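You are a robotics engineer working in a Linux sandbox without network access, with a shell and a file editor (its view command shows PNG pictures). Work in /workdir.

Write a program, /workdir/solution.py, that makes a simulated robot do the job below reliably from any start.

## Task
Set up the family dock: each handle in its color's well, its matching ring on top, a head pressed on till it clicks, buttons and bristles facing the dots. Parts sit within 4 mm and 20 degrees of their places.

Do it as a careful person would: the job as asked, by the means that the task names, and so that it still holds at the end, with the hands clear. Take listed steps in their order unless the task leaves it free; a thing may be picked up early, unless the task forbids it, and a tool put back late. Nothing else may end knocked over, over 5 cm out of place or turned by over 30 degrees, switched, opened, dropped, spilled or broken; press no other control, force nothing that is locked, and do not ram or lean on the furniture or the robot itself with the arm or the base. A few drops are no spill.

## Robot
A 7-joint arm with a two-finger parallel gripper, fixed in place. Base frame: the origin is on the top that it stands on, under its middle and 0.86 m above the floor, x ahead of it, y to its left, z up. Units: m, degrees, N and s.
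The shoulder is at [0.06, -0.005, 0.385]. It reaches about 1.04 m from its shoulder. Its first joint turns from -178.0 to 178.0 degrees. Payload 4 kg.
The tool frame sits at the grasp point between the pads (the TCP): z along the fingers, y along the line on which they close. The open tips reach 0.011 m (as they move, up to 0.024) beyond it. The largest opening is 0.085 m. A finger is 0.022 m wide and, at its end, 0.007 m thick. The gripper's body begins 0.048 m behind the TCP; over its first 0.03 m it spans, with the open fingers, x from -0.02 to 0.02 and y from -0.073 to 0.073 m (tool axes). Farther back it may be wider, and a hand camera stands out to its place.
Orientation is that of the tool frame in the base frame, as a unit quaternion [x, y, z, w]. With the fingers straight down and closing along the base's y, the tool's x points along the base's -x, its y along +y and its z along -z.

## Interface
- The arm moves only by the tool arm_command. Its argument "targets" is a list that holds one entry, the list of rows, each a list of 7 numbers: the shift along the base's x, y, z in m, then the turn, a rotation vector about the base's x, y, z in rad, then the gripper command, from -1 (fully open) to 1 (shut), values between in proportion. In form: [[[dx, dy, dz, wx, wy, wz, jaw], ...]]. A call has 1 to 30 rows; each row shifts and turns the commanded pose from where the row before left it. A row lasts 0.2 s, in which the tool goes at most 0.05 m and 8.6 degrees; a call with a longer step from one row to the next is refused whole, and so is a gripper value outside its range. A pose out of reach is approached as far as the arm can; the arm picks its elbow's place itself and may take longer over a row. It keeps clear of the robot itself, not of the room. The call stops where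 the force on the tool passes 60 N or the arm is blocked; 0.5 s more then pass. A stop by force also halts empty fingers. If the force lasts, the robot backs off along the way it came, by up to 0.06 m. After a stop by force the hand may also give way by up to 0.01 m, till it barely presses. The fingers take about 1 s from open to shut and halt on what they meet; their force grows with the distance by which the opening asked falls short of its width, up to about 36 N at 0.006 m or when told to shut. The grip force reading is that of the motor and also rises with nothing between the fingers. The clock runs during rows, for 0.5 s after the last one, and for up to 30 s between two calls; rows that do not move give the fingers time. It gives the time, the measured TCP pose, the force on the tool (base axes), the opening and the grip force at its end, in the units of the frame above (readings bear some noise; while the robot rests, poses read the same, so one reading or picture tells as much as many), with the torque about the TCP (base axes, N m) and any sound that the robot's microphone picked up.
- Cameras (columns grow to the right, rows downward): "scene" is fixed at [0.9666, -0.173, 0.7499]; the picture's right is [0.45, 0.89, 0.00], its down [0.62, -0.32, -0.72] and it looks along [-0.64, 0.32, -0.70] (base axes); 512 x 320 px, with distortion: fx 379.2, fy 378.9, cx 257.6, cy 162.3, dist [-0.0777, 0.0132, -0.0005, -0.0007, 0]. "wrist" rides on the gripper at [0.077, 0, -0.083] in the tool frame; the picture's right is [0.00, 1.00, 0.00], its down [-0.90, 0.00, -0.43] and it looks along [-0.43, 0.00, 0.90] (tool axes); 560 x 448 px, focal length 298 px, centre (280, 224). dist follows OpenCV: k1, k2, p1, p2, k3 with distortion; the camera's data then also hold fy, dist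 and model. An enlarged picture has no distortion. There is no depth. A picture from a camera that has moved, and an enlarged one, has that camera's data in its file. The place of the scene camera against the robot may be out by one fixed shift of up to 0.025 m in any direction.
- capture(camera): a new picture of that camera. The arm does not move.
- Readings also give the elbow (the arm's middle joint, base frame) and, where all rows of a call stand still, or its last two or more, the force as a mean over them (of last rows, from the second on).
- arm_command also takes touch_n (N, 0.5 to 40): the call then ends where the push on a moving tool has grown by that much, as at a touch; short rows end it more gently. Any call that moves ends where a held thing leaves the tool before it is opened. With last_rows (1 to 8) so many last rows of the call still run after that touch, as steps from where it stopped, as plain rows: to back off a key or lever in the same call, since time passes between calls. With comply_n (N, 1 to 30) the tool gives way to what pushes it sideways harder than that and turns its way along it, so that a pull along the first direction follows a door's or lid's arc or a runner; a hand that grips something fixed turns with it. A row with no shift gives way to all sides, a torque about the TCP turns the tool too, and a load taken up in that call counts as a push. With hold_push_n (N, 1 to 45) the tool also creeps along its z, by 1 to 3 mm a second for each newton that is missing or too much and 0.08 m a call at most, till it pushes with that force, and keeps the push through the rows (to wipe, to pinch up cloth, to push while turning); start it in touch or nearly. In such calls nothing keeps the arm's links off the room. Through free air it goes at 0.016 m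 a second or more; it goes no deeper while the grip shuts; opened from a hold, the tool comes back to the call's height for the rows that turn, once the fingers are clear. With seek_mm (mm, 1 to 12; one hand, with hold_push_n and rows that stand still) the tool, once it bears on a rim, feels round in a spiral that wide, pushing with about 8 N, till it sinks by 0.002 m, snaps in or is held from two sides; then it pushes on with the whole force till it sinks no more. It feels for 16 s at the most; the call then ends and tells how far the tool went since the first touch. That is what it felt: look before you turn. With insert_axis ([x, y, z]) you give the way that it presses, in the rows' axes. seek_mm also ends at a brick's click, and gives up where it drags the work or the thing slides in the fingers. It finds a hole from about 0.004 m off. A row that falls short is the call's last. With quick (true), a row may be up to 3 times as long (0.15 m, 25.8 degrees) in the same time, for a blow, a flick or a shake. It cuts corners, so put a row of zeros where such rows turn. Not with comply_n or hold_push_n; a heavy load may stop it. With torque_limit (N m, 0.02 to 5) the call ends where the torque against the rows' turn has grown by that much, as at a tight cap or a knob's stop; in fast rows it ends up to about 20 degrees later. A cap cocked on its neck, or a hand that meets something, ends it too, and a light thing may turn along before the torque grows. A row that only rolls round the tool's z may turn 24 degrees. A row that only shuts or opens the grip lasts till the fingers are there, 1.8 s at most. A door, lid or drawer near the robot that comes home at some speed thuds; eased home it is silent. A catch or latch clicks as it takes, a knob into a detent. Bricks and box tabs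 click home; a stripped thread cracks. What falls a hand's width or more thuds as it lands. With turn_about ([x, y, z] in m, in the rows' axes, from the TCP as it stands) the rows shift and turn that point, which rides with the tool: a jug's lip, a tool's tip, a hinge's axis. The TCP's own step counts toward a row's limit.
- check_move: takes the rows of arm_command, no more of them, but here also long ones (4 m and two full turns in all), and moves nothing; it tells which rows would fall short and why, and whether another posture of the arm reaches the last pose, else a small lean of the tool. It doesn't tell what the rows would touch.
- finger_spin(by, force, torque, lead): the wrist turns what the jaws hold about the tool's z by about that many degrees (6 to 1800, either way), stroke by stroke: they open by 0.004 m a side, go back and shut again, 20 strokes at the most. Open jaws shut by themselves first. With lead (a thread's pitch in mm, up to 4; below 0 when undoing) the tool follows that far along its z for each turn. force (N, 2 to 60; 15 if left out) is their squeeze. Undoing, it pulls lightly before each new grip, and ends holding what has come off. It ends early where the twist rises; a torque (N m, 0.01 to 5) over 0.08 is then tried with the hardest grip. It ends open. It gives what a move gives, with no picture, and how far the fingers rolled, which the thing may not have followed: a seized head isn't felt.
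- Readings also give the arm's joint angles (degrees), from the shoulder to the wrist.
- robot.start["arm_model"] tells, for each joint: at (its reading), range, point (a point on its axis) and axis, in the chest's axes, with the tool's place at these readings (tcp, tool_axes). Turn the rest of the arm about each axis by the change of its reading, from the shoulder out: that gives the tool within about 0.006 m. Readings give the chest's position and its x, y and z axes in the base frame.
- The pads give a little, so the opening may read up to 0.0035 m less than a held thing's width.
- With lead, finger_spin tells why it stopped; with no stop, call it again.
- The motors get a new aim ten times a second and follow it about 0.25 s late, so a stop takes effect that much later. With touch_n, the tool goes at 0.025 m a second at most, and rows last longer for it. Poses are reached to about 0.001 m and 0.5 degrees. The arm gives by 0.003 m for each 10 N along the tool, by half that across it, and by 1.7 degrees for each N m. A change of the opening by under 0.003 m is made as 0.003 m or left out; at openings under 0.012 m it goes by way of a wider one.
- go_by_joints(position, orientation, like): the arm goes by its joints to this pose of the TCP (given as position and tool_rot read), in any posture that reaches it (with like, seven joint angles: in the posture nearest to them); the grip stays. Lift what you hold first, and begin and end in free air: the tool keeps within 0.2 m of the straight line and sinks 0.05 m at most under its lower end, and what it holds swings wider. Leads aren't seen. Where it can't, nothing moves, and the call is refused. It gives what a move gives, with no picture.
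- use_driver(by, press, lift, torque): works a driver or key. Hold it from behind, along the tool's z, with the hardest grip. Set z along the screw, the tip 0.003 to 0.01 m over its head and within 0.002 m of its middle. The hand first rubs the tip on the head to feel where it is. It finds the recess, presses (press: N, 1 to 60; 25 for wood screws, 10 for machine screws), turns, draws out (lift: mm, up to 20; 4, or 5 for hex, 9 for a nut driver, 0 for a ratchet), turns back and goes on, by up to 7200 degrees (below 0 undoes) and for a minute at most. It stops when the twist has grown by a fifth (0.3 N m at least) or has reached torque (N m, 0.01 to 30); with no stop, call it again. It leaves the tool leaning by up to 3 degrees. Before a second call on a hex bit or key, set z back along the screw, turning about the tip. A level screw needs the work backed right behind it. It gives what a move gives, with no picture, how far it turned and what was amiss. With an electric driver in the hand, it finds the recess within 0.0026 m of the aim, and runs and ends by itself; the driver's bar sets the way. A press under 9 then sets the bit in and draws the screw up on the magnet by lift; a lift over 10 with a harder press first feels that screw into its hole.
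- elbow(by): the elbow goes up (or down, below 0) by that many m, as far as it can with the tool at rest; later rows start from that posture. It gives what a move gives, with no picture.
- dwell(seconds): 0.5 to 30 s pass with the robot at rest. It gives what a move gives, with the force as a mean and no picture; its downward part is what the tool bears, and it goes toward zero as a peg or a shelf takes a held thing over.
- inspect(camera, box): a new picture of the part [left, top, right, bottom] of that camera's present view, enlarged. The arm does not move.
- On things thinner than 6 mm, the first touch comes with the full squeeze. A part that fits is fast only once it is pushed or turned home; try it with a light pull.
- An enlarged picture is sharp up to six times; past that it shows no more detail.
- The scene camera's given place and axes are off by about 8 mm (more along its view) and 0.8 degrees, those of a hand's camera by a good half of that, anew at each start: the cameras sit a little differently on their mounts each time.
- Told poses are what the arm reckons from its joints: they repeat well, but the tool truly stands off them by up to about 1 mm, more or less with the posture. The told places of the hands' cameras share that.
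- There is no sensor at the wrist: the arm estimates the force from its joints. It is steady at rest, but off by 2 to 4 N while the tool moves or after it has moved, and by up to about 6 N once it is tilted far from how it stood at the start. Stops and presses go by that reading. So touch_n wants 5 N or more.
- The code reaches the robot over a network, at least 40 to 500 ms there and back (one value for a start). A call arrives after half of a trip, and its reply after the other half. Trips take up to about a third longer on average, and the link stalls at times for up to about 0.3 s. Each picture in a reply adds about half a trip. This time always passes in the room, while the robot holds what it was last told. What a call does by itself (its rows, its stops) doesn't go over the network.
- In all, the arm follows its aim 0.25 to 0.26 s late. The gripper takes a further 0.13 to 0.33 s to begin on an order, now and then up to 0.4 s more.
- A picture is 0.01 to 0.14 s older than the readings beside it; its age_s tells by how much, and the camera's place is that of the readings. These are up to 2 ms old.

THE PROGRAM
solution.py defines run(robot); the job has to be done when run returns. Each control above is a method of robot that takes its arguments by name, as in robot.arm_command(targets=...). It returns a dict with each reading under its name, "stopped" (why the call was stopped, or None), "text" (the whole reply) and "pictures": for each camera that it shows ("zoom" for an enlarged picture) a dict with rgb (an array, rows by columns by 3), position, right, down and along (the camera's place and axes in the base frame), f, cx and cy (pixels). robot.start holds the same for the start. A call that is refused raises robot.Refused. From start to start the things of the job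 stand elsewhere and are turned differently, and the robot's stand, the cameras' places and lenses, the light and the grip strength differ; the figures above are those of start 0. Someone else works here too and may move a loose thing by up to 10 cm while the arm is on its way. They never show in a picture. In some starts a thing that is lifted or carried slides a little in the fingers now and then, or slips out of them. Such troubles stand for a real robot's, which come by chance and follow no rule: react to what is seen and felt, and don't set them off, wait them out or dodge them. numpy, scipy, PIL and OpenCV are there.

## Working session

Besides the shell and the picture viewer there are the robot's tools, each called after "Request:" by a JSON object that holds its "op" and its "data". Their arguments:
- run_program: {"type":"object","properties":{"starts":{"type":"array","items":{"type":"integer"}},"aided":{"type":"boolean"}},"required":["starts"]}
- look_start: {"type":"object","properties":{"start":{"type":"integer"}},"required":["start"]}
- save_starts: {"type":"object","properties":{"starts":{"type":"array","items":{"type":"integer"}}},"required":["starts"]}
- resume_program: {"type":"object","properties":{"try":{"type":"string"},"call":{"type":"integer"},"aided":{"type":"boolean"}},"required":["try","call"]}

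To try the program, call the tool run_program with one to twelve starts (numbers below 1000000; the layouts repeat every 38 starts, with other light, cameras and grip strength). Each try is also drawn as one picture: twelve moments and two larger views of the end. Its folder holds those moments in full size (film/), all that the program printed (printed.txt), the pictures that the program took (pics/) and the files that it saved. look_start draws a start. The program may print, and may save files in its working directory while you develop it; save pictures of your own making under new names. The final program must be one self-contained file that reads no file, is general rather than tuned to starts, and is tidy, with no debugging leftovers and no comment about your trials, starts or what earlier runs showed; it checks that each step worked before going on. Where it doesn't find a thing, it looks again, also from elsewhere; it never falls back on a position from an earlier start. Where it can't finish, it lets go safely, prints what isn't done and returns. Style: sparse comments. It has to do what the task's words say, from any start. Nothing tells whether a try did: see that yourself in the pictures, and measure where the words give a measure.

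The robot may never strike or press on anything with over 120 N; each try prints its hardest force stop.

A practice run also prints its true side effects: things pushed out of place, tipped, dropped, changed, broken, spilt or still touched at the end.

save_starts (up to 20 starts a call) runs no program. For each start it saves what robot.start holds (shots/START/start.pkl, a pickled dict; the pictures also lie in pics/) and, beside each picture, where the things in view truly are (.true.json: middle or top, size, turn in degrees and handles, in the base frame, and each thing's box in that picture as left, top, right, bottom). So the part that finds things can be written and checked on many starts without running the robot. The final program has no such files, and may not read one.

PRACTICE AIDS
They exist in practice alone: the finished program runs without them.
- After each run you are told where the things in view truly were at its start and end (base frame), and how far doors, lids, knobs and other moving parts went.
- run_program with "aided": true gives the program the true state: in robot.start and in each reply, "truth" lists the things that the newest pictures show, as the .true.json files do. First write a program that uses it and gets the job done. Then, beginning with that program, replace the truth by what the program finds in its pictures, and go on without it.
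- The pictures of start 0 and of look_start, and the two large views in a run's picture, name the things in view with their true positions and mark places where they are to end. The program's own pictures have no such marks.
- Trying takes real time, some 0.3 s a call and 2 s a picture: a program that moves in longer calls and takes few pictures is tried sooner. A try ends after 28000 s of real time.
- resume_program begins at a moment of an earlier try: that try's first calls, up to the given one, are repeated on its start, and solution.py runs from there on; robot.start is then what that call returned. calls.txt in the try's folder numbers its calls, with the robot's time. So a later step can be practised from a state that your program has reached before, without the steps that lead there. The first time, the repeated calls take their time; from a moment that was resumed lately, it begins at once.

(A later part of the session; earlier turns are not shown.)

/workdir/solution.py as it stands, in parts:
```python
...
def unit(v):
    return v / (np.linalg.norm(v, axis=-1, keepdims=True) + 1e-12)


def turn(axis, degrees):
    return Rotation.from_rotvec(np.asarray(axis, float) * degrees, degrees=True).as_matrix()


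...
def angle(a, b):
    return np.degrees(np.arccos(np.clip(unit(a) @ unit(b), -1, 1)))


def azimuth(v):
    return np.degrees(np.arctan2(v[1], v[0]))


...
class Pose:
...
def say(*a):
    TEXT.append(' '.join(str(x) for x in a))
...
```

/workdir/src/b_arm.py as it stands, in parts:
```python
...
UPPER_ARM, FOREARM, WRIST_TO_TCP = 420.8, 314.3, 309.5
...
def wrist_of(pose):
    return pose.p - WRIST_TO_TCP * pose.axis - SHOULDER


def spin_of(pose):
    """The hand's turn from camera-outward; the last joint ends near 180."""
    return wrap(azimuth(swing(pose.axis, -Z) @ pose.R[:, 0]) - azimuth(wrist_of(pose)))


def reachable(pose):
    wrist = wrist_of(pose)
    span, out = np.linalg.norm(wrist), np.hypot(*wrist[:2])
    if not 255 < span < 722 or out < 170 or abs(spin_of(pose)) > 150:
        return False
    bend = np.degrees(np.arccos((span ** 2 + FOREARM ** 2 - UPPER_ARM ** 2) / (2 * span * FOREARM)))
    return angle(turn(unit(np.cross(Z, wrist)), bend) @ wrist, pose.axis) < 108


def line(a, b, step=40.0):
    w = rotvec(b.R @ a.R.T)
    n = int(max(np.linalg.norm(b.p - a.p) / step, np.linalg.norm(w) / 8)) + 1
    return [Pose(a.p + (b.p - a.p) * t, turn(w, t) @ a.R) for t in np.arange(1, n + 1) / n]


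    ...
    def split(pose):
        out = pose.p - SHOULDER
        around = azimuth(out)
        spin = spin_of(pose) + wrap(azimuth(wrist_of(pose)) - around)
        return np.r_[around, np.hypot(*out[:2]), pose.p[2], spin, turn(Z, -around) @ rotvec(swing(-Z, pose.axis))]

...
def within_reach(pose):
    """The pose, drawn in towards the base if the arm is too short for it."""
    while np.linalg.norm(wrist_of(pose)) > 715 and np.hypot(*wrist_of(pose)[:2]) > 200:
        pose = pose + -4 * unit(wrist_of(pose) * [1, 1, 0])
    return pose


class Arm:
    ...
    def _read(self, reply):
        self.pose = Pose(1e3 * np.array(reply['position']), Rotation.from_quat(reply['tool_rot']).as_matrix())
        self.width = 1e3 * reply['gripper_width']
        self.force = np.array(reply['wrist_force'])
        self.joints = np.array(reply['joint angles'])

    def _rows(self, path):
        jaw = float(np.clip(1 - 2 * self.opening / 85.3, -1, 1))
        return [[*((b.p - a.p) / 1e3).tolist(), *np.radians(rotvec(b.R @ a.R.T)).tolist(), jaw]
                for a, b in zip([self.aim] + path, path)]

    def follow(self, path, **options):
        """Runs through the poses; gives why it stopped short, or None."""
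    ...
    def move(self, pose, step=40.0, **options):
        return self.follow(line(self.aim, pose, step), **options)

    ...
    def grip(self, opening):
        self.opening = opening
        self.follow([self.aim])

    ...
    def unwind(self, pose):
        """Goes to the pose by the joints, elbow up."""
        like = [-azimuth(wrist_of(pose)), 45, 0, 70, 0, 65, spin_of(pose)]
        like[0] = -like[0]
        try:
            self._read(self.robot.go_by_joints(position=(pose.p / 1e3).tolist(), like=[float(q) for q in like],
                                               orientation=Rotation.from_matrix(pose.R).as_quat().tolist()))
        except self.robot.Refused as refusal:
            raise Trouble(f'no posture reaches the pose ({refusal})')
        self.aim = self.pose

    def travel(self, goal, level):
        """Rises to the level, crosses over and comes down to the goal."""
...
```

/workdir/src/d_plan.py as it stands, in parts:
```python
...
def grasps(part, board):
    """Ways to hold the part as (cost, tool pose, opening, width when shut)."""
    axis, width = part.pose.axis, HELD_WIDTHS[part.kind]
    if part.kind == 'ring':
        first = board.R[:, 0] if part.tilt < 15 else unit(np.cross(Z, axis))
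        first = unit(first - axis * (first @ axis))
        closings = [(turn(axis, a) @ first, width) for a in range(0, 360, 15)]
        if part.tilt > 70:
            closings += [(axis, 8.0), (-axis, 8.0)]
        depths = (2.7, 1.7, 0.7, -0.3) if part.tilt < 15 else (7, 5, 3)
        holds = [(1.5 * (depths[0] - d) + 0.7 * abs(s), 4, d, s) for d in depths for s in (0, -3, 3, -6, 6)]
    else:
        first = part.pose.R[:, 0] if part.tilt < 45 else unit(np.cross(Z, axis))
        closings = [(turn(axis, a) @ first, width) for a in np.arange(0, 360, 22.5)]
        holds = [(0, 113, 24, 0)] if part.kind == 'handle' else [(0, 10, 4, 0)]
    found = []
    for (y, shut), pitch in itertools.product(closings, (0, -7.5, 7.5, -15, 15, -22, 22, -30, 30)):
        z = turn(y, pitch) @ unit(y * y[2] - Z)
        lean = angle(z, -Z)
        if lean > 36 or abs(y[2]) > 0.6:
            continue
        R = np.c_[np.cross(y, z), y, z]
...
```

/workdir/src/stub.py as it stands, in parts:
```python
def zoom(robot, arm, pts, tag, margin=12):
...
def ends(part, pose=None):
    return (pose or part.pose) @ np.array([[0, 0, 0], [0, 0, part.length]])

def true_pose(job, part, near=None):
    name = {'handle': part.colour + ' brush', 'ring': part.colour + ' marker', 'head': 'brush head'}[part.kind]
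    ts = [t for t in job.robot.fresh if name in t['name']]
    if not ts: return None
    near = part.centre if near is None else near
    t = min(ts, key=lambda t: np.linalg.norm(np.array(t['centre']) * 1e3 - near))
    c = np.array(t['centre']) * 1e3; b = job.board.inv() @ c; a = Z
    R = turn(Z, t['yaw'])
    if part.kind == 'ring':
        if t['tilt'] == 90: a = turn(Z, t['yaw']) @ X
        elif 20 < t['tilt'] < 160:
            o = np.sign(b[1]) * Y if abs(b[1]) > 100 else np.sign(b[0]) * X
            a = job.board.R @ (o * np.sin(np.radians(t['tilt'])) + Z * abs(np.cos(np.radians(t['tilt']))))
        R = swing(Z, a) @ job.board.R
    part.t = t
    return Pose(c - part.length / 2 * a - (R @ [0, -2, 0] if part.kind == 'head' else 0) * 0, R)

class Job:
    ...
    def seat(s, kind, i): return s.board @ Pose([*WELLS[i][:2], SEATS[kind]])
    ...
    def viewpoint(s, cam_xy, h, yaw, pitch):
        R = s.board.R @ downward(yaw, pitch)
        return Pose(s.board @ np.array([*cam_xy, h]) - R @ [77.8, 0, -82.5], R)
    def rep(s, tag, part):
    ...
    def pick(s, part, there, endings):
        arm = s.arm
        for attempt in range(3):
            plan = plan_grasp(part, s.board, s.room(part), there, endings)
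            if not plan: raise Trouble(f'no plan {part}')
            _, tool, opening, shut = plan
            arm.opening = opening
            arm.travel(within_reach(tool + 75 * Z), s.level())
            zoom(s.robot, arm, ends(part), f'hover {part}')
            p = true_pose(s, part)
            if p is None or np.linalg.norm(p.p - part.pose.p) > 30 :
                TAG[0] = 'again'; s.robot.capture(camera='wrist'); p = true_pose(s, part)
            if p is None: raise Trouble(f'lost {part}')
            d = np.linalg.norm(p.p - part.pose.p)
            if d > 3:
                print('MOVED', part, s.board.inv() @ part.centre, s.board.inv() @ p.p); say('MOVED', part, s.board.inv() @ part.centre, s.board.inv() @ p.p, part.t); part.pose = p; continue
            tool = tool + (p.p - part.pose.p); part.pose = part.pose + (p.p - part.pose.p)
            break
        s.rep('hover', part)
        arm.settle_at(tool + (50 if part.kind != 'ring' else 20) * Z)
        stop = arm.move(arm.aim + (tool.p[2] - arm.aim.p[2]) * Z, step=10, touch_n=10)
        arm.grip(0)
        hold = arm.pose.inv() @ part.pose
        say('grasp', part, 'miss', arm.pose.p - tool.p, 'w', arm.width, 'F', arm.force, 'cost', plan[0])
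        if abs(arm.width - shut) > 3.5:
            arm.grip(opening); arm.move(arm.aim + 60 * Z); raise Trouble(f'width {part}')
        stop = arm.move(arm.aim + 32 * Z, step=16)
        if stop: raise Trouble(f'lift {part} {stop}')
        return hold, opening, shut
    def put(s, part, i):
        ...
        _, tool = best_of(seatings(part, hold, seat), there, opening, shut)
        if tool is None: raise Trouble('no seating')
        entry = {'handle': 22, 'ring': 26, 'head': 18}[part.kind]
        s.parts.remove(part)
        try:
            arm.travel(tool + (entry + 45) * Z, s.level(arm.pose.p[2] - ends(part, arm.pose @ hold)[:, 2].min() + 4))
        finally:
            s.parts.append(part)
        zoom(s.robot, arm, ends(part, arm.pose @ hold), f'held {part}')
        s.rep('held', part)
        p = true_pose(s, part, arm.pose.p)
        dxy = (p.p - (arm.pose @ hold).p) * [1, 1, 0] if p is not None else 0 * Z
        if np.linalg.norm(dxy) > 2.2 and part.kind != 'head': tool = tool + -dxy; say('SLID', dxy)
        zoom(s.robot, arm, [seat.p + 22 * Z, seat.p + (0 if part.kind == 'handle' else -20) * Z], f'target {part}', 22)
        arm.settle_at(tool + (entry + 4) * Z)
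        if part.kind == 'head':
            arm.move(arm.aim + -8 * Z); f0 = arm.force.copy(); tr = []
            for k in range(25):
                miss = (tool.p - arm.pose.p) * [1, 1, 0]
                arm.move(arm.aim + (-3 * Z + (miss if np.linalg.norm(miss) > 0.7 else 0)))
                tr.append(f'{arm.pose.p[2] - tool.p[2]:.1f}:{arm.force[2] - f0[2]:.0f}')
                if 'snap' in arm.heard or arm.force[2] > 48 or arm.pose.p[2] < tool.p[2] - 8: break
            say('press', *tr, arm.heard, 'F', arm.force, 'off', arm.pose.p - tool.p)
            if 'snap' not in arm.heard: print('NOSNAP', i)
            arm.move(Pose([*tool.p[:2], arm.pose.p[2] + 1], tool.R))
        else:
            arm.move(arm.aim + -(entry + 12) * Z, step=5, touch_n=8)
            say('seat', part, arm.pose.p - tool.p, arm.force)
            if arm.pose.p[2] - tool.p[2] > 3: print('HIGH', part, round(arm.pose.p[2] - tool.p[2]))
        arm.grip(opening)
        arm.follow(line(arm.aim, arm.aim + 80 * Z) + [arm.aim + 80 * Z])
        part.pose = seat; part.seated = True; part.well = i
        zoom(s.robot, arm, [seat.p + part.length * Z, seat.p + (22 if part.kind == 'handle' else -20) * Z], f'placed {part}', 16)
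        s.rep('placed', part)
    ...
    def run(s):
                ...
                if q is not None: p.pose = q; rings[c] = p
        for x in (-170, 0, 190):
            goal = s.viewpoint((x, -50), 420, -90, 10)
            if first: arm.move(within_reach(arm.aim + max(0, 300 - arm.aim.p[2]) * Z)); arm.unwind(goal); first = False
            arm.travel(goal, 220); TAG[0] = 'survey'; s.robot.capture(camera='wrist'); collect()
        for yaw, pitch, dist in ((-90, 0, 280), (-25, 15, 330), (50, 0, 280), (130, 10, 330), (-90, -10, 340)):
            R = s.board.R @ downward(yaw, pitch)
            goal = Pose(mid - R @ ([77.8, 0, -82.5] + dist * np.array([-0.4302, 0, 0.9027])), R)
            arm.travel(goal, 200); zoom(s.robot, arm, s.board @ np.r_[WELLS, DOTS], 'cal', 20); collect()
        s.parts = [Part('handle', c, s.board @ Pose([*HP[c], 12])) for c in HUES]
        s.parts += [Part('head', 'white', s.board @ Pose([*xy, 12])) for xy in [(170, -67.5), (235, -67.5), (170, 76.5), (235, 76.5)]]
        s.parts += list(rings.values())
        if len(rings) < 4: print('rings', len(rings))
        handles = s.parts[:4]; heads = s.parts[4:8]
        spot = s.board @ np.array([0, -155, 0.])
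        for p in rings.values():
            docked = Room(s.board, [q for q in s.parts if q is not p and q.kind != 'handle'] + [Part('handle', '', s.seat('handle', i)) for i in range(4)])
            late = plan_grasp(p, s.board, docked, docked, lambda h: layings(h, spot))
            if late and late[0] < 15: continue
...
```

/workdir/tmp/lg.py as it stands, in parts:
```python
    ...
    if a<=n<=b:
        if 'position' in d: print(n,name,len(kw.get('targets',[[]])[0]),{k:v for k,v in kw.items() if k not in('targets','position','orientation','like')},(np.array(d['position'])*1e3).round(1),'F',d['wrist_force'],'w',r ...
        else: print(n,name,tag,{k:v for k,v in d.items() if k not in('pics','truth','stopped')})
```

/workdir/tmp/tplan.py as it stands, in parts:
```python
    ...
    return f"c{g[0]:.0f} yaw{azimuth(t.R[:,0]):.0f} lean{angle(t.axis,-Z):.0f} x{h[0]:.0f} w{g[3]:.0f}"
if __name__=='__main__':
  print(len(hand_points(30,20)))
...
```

View /workdir/tmp/m1.png

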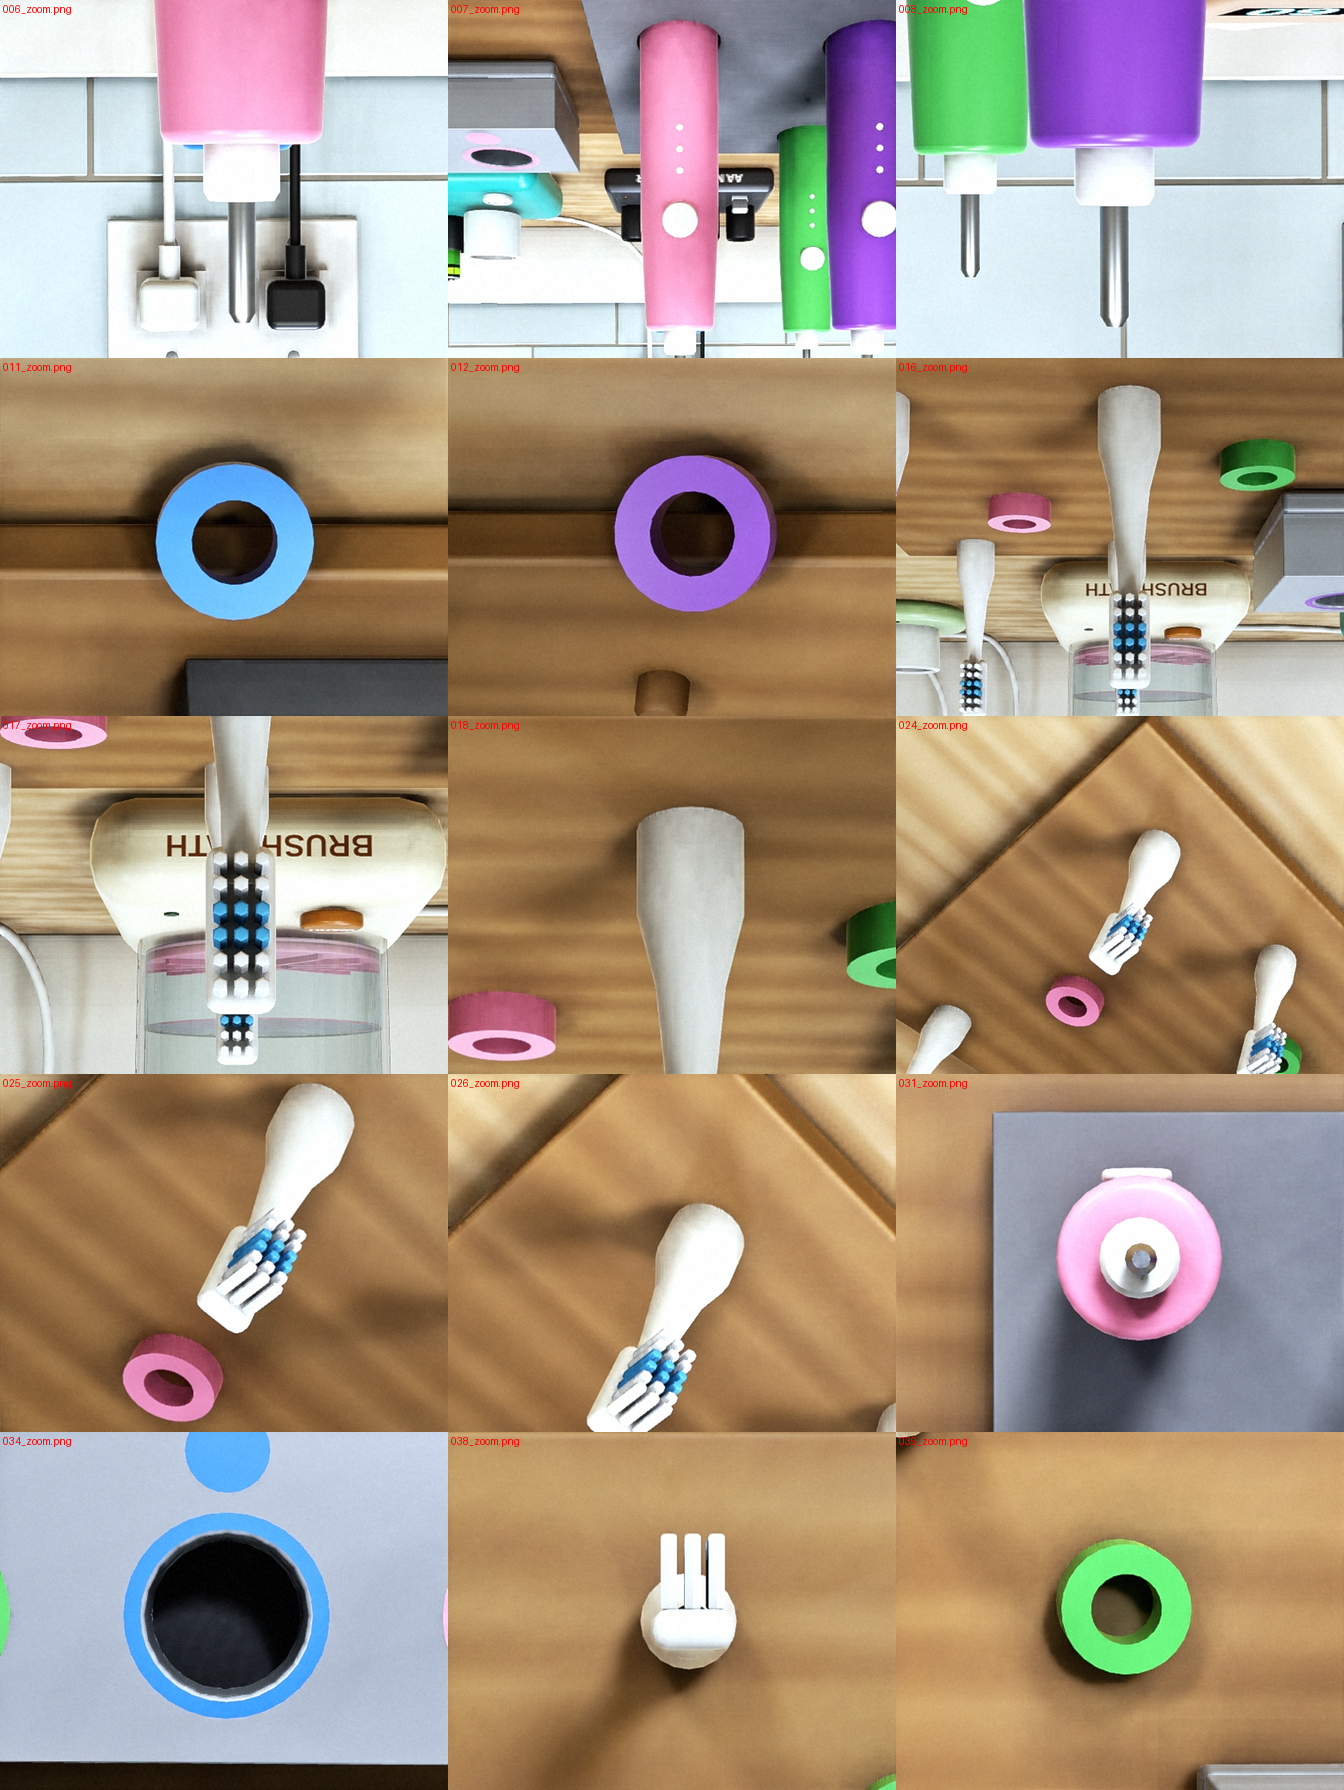

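```bash
cd /workdir; ls runs/012_start2/pics | grep png | tr '\n' ' '; python3 - <<'E'
import pickle
L=pickle.load(open('runs/012_start2/log.pkl','rb'))
print([(n,tag) for n,name,tag,kw,d in L if d['pics']])
E
```

```text
000_scene.png 000_wrist.png 006_wrist.png 009_wrist.png 013_wrist.png 016_zoom.png 020_zoom.png 023_zoom.png 027_zoom.png 032_zoom.png 036_zoom.png 047_zoom.png 051_zoom.png 055_zoom.png 066_zoom.png 067_zoom.png 074_zoom.png 077_zoom.png 087_zoom.png 088_zoom.png 097_zoom.png 100_zoom.png 109_zoom.png 110_zoom.png 115_zoom.png 119_zoom.png 129_zoom.png 130_zoom.png 137_zoom.png 140_zoom.png 149_zoom.png 150_zoom.png 156_zoom.png 160_zoom.png 170_zoom.png 171_zoom.png 178_zoom.png 182_zoom.png 192_zoom.png 193_zoom.png 200_zoom.png 204_zoom.png 213_zoom.png 214_zoom.png 221_zoom.png 224_zoom.png 233_zoom.png 234_zoom.png 254_zoom.png 257_zoom.png 266_zoom.png 267_zoom.png 286_zoom.png 289_zoom.png 298_zoom.png 299_zoom.png 317_zoom.png 320_zoom.png 330_zoom.png 331_zoom.png 347_zoom.png 350_zoom.png [(0, ''), (5, 'survey'), (8, 'survey'), (11, 'survey'), (14, 'cal'), (17, 'cal'), (20, 'cal'), (23, 'cal'), (27, 'cal'), (30, 'hover green ring'), (39, 'held2 green ring'), (43, 'laid green ring'), (46, 'hover pink handle'), (55, 'held pink handle'), (56, 'target pink handle'), (62, 'placed pink handle'), (65, 'hover blue handle'), (73, 'held blue handle'), (74, 'target blue handle'), (81, 'placed blue handle'), (84, 'hover green handle'), (91, 'held green handle'), (92, 'target green handle'), (97, 'placed green handle'), (100, 'hover purple handle'), (109, 'held purple handle'), (110, 'target purple handle'), (116, 'placed purple handle'), (119, 'hover pink ring'), (126, 'held pink ring'), (127, 'target pink ring'), (133, 'placed pink ring'), (136, 'hover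 blue ring'), (145, 'held blue ring'), (146, 'target blue ring'), (153, 'placed blue ring'), (156, 'hover green ring'), (165, 'held green ring'), (166, 'target green ring'), (173, 'placed green ring'), (176, 'hover purple ring'), (185, 'held purple ring'), (186, 'target purple ring'), (192, 'placed purple ring'), (195, 'hover white head'), (203, 'held white head'), (204, 'target white head'), (223, 'placed white head'), (226, 'hover white head'), (234, 'held white head'), (235, 'target white head'), (253, 'placed white head'), (256, 'hover white head'), (264, 'held white head'), (265, 'target white head'), (282, 'placed white head'), (285, 'hover white head'), (294, 'held white head'), (295, 'target white head'), (311, 'placed white head'), (314, 'end')]
```

```bash
cd /workdir; cat > tmp/data.py <<'E'
import pickle,glob,numpy as np,cv2,os
def load(run):
    L=pickle.load(open(run+'/log.pkl','rb'))
    files=sorted(glob.glob(run+'/pics/*.png'),key=lambda f:(int(os.path.basename(f).split('_')[0]),f))
    out=[];k=0;last=None
    for n,name,tag,kw,d in L:
        if 'position' in d: last=d
        for cam in sorted(d['pics']):
            assert files[k].endswith(cam+'.png'),(files[k],cam)
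            out.append(dict(n=n,tag=tag,cam=cam,src=kw.get('camera',cam),file=files[k],pic=d['pics'][cam],last=last,truth=d.get('truth',[]))); k+=1
    return out
def rgb(e): return cv2.imread(e['file'])[...,::-1].copy()
def sheet(ims,labels,out='/workdir/tmp/m1.png',cols=3,scale=0.8):
    T=[]
    for im,l in zip(ims,labels):
        c=np.zeros((448,560,3),np.uint8); im=im[:448,:560]; c[:im.shape[0],:im.shape[1]]=im
        c=cv2.resize(c,None,fx=scale,fy=scale,interpolation=cv2.INTER_AREA); cv2.putText(c,l,(3,14),0,0.45,(0,0,0),3); cv2.putText(c,l,(3,14),0,0.45,(255,255,0),1); T.append(c)
    while len(T)%cols: T.append(0*T[0])
    cv2.imwrite(out,np.vstack([np.hstack(T[i:i+cols]) for i in range(0,len(T),cols)])[...,::-1])
if __name__=='__main__':
    import sys
    D=load(sys.argv[1]); ns=sys.argv[4:]
    E=[e for e in D if str(e['n']) in ns or any(not s.isdigit() and s in e['tag'] for s in ns)]
    sheet([rgb(e) for e in E],[f"{e['n']} {e['tag']}" for e in E],cols=int(sys.argv[2]),scale=float(sys.argv[3]))
E
python3 tmp/data.py runs/012_start2 3 0.8 195 203 204 285 294 295 55 126 127
```

```text
(no output)
```

View /workdir/tmp/m1.png

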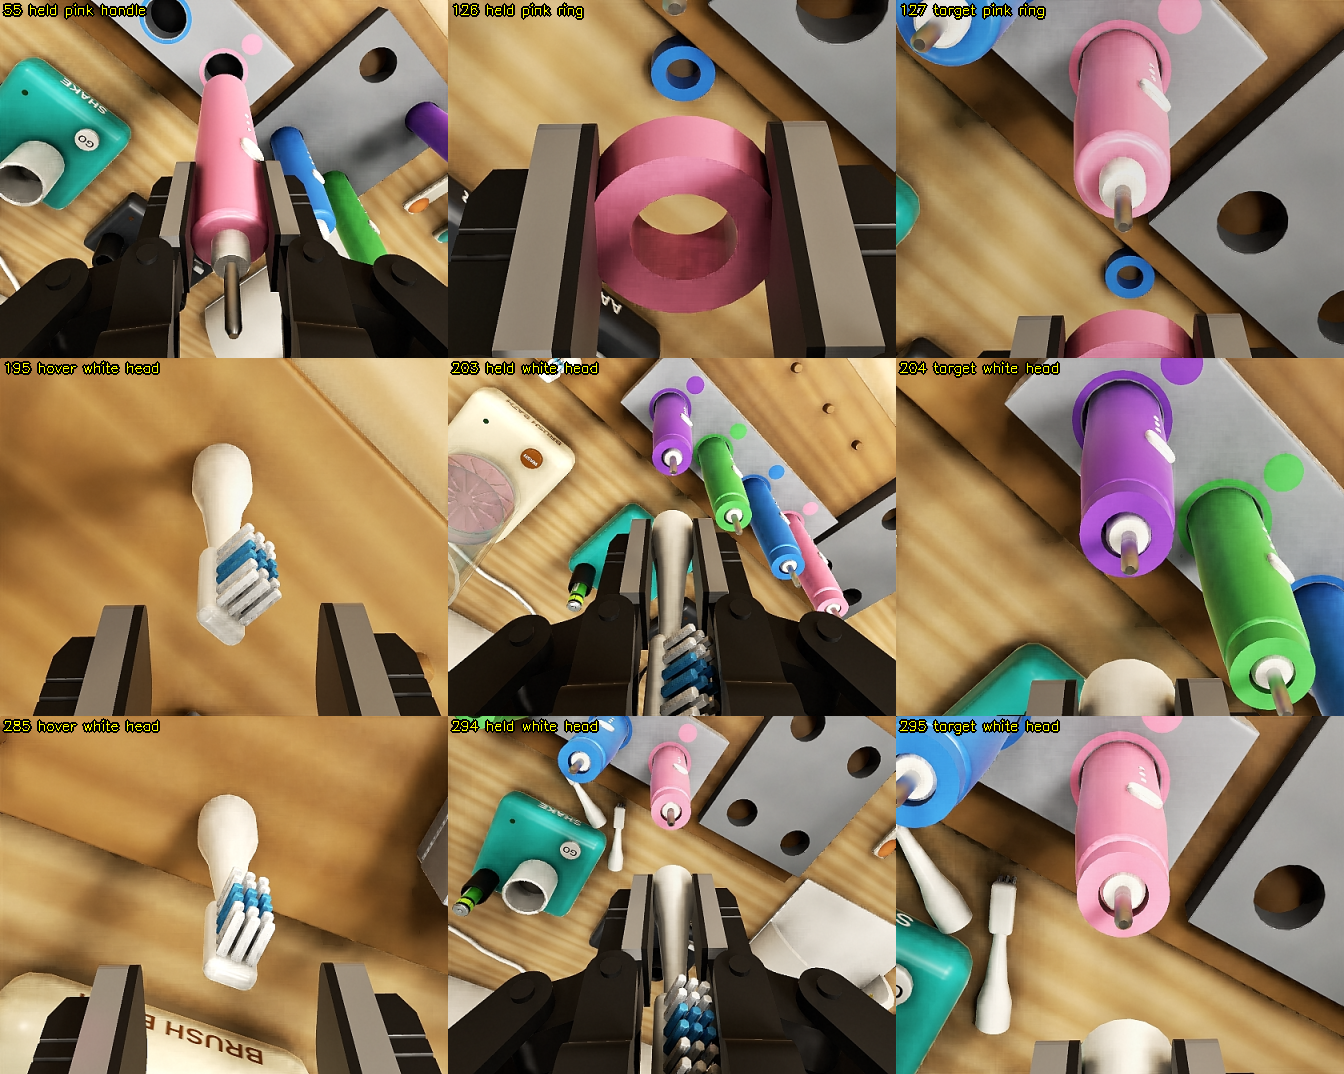

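```bash
cd /workdir; python3 - <<'E'
s=open('src/b_arm.py').read()
a=s.index('def reachable('); b=s.index('def line(')
s=s[:a]+'''def overreach(pose):
    """Whether the arm is too short for the pose or the wrist would bend too far."""
    wrist = wrist_of(pose)
    span = np.linalg.norm(wrist)
    bend = np.degrees(np.arccos(np.clip((span ** 2 + FOREARM ** 2 - UPPER_ARM ** 2) / (2 * span * FOREARM), -1, 1)))
    return span > 722 or angle(turn(unit(np.cross(Z, wrist)), bend) @ wrist, pose.axis) > 106


def reachable(pose):
    wrist = wrist_of(pose)
    roomy = np.linalg.norm(wrist) > 255 and np.hypot(*wrist[:2]) > 170
    return roomy and abs(spin_of(pose)) < 150 and not overreach(pose)


'''+s[b:]
s=s.replace("while np.linalg.norm(wrist_of(pose)) > 715 and np.hypot","while overreach(pose) and np.hypot")
s=s.replace("""        like = [-azimuth(wrist_of(pose)), 45, 0, 70, 0, 65, spin_of(pose)]
        like[0] = -like[0]
""","""        like = [azimuth(wrist_of(pose)), 45, 0, 70, 0, 65, spin_of(pose)]
""")
open('src/b_arm.py','w').write(s)
s=open('src/stub.py').read()
s=s.replace("- (R @ [0, -2, 0] if part.kind == 'head' else 0) * 0","- (R @ [0, -2, 0] if part.kind == 'head' else 0)")
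s=s.replace("return Pose(s.board @ np.array([*cam_xy, h]) - R @ [77.8, 0, -82.5], R)","return within_reach(Pose(s.board @ np.array([*cam_xy, h]) - R @ [77.8, 0, -82.5], R))")
s=s.replace("arm.travel(goal, 200)","arm.travel(within_reach(goal), 200)")
s=s.replace("""            arm.move(arm.aim + -8 * Z); f0 = arm.force.copy(); tr = []
""","""            f0 = arm.force.copy(); tr = []
            arm.move(arm.aim + -9 * Z, step=3, touch_n=6)
            say('entry', arm.pose.p - tool.p, arm.force)
            if arm.pose.p[2] - tool.p[2] > 15.5:
                r = s.robot.arm_command(targets=[arm._rows([arm.aim] * 3)], hold_push_n=9, seek_mm=4, insert_axis=[0, 0, -1]); arm._read(r); arm.aim = arm.pose
                say('seek', arm.pose.p - tool.p, r['text'].replace('\\n', ' | ')); print('SEEK', round(arm.pose.p[2] - tool.p[2]))
                tool = Pose([*arm.pose.p[:2], tool.p[2]], tool.R)
""")
s=s.replace("if 'snap' in arm.heard or arm.force[2] > 48","if 'snap' in arm.heard or arm.force[2] > 44")
s=s.replace("""        arm.grip(opening)
        arm.follow(line""","""            if arm.pose.p[2] - tool.p[2] > 2:
                arm.move(arm.aim + -(arm.pose.p[2] - tool.p[2] + 5) * Z, step=3, touch_n=10); say('seat2', arm.pose.p - tool.p, arm.force)
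        arm.grip(opening)
        arm.follow(line""")
s=s.replace("            if arm.pose.p[2] - tool.p[2] > 3: print('HIGH', part, round(arm.pose.p[2] - tool.p[2]))\n","")
s=s.replace("(170, -67.5), (235, -67.5), (170, 76.5), (235, 76.5)","(170, -65.5), (235, -65.5), (170, 78.5), (235, 78.5)")
s=s.replace("""        zoom(s.robot, arm, ends(part, arm.pose @ hold), f'held {part}')""","""        zoom(s.robot, arm, ends(part, arm.pose @ hold) if part.kind != 'head' else arm.pose @ hold @ np.array([[0, 0, 0], [0, 0, 58]]), f'held {part}', 10)""")
s=s.replace("""        tool = tool + (p.p - part.pose.p); part""","""        tool = tool + (p.p - part.pose.p); part""")
s=s.replace("""        zoom(s.robot, arm, [seat.p + 22 * Z, seat.p + (0 if part.kind == 'handle' else -20) * Z], f'target {part}', 22)
""","""        zoom(s.robot, arm, [seat.p + 22 * Z, seat.p + (0 if part.kind == 'handle' else -20) * Z], f'target {part}', 22)
        h = below and true_pose(s, [p for p in below if p.kind == 'handle'][0])
        if h and np.linalg.norm((h.p - seat.p)[:2]) > 1.2: say('handle off', h.p - seat.p); tool = tool + (h.p - seat.p) * [1, 1, 0]
""")
open('src/stub.py','w').write(s)
s=open('src/d_plan.py').read()
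s=s.replace("for a in np.arange(0, 360, 22.5)]","for a in range(0, 360, 15)]")
open('src/d_plan.py','w').write(s)
E
cat src/{a_base,b_arm,d_plan,spy,stub}.py > solution.py; python3 -c "import solution"
```

```text
(no output)
```

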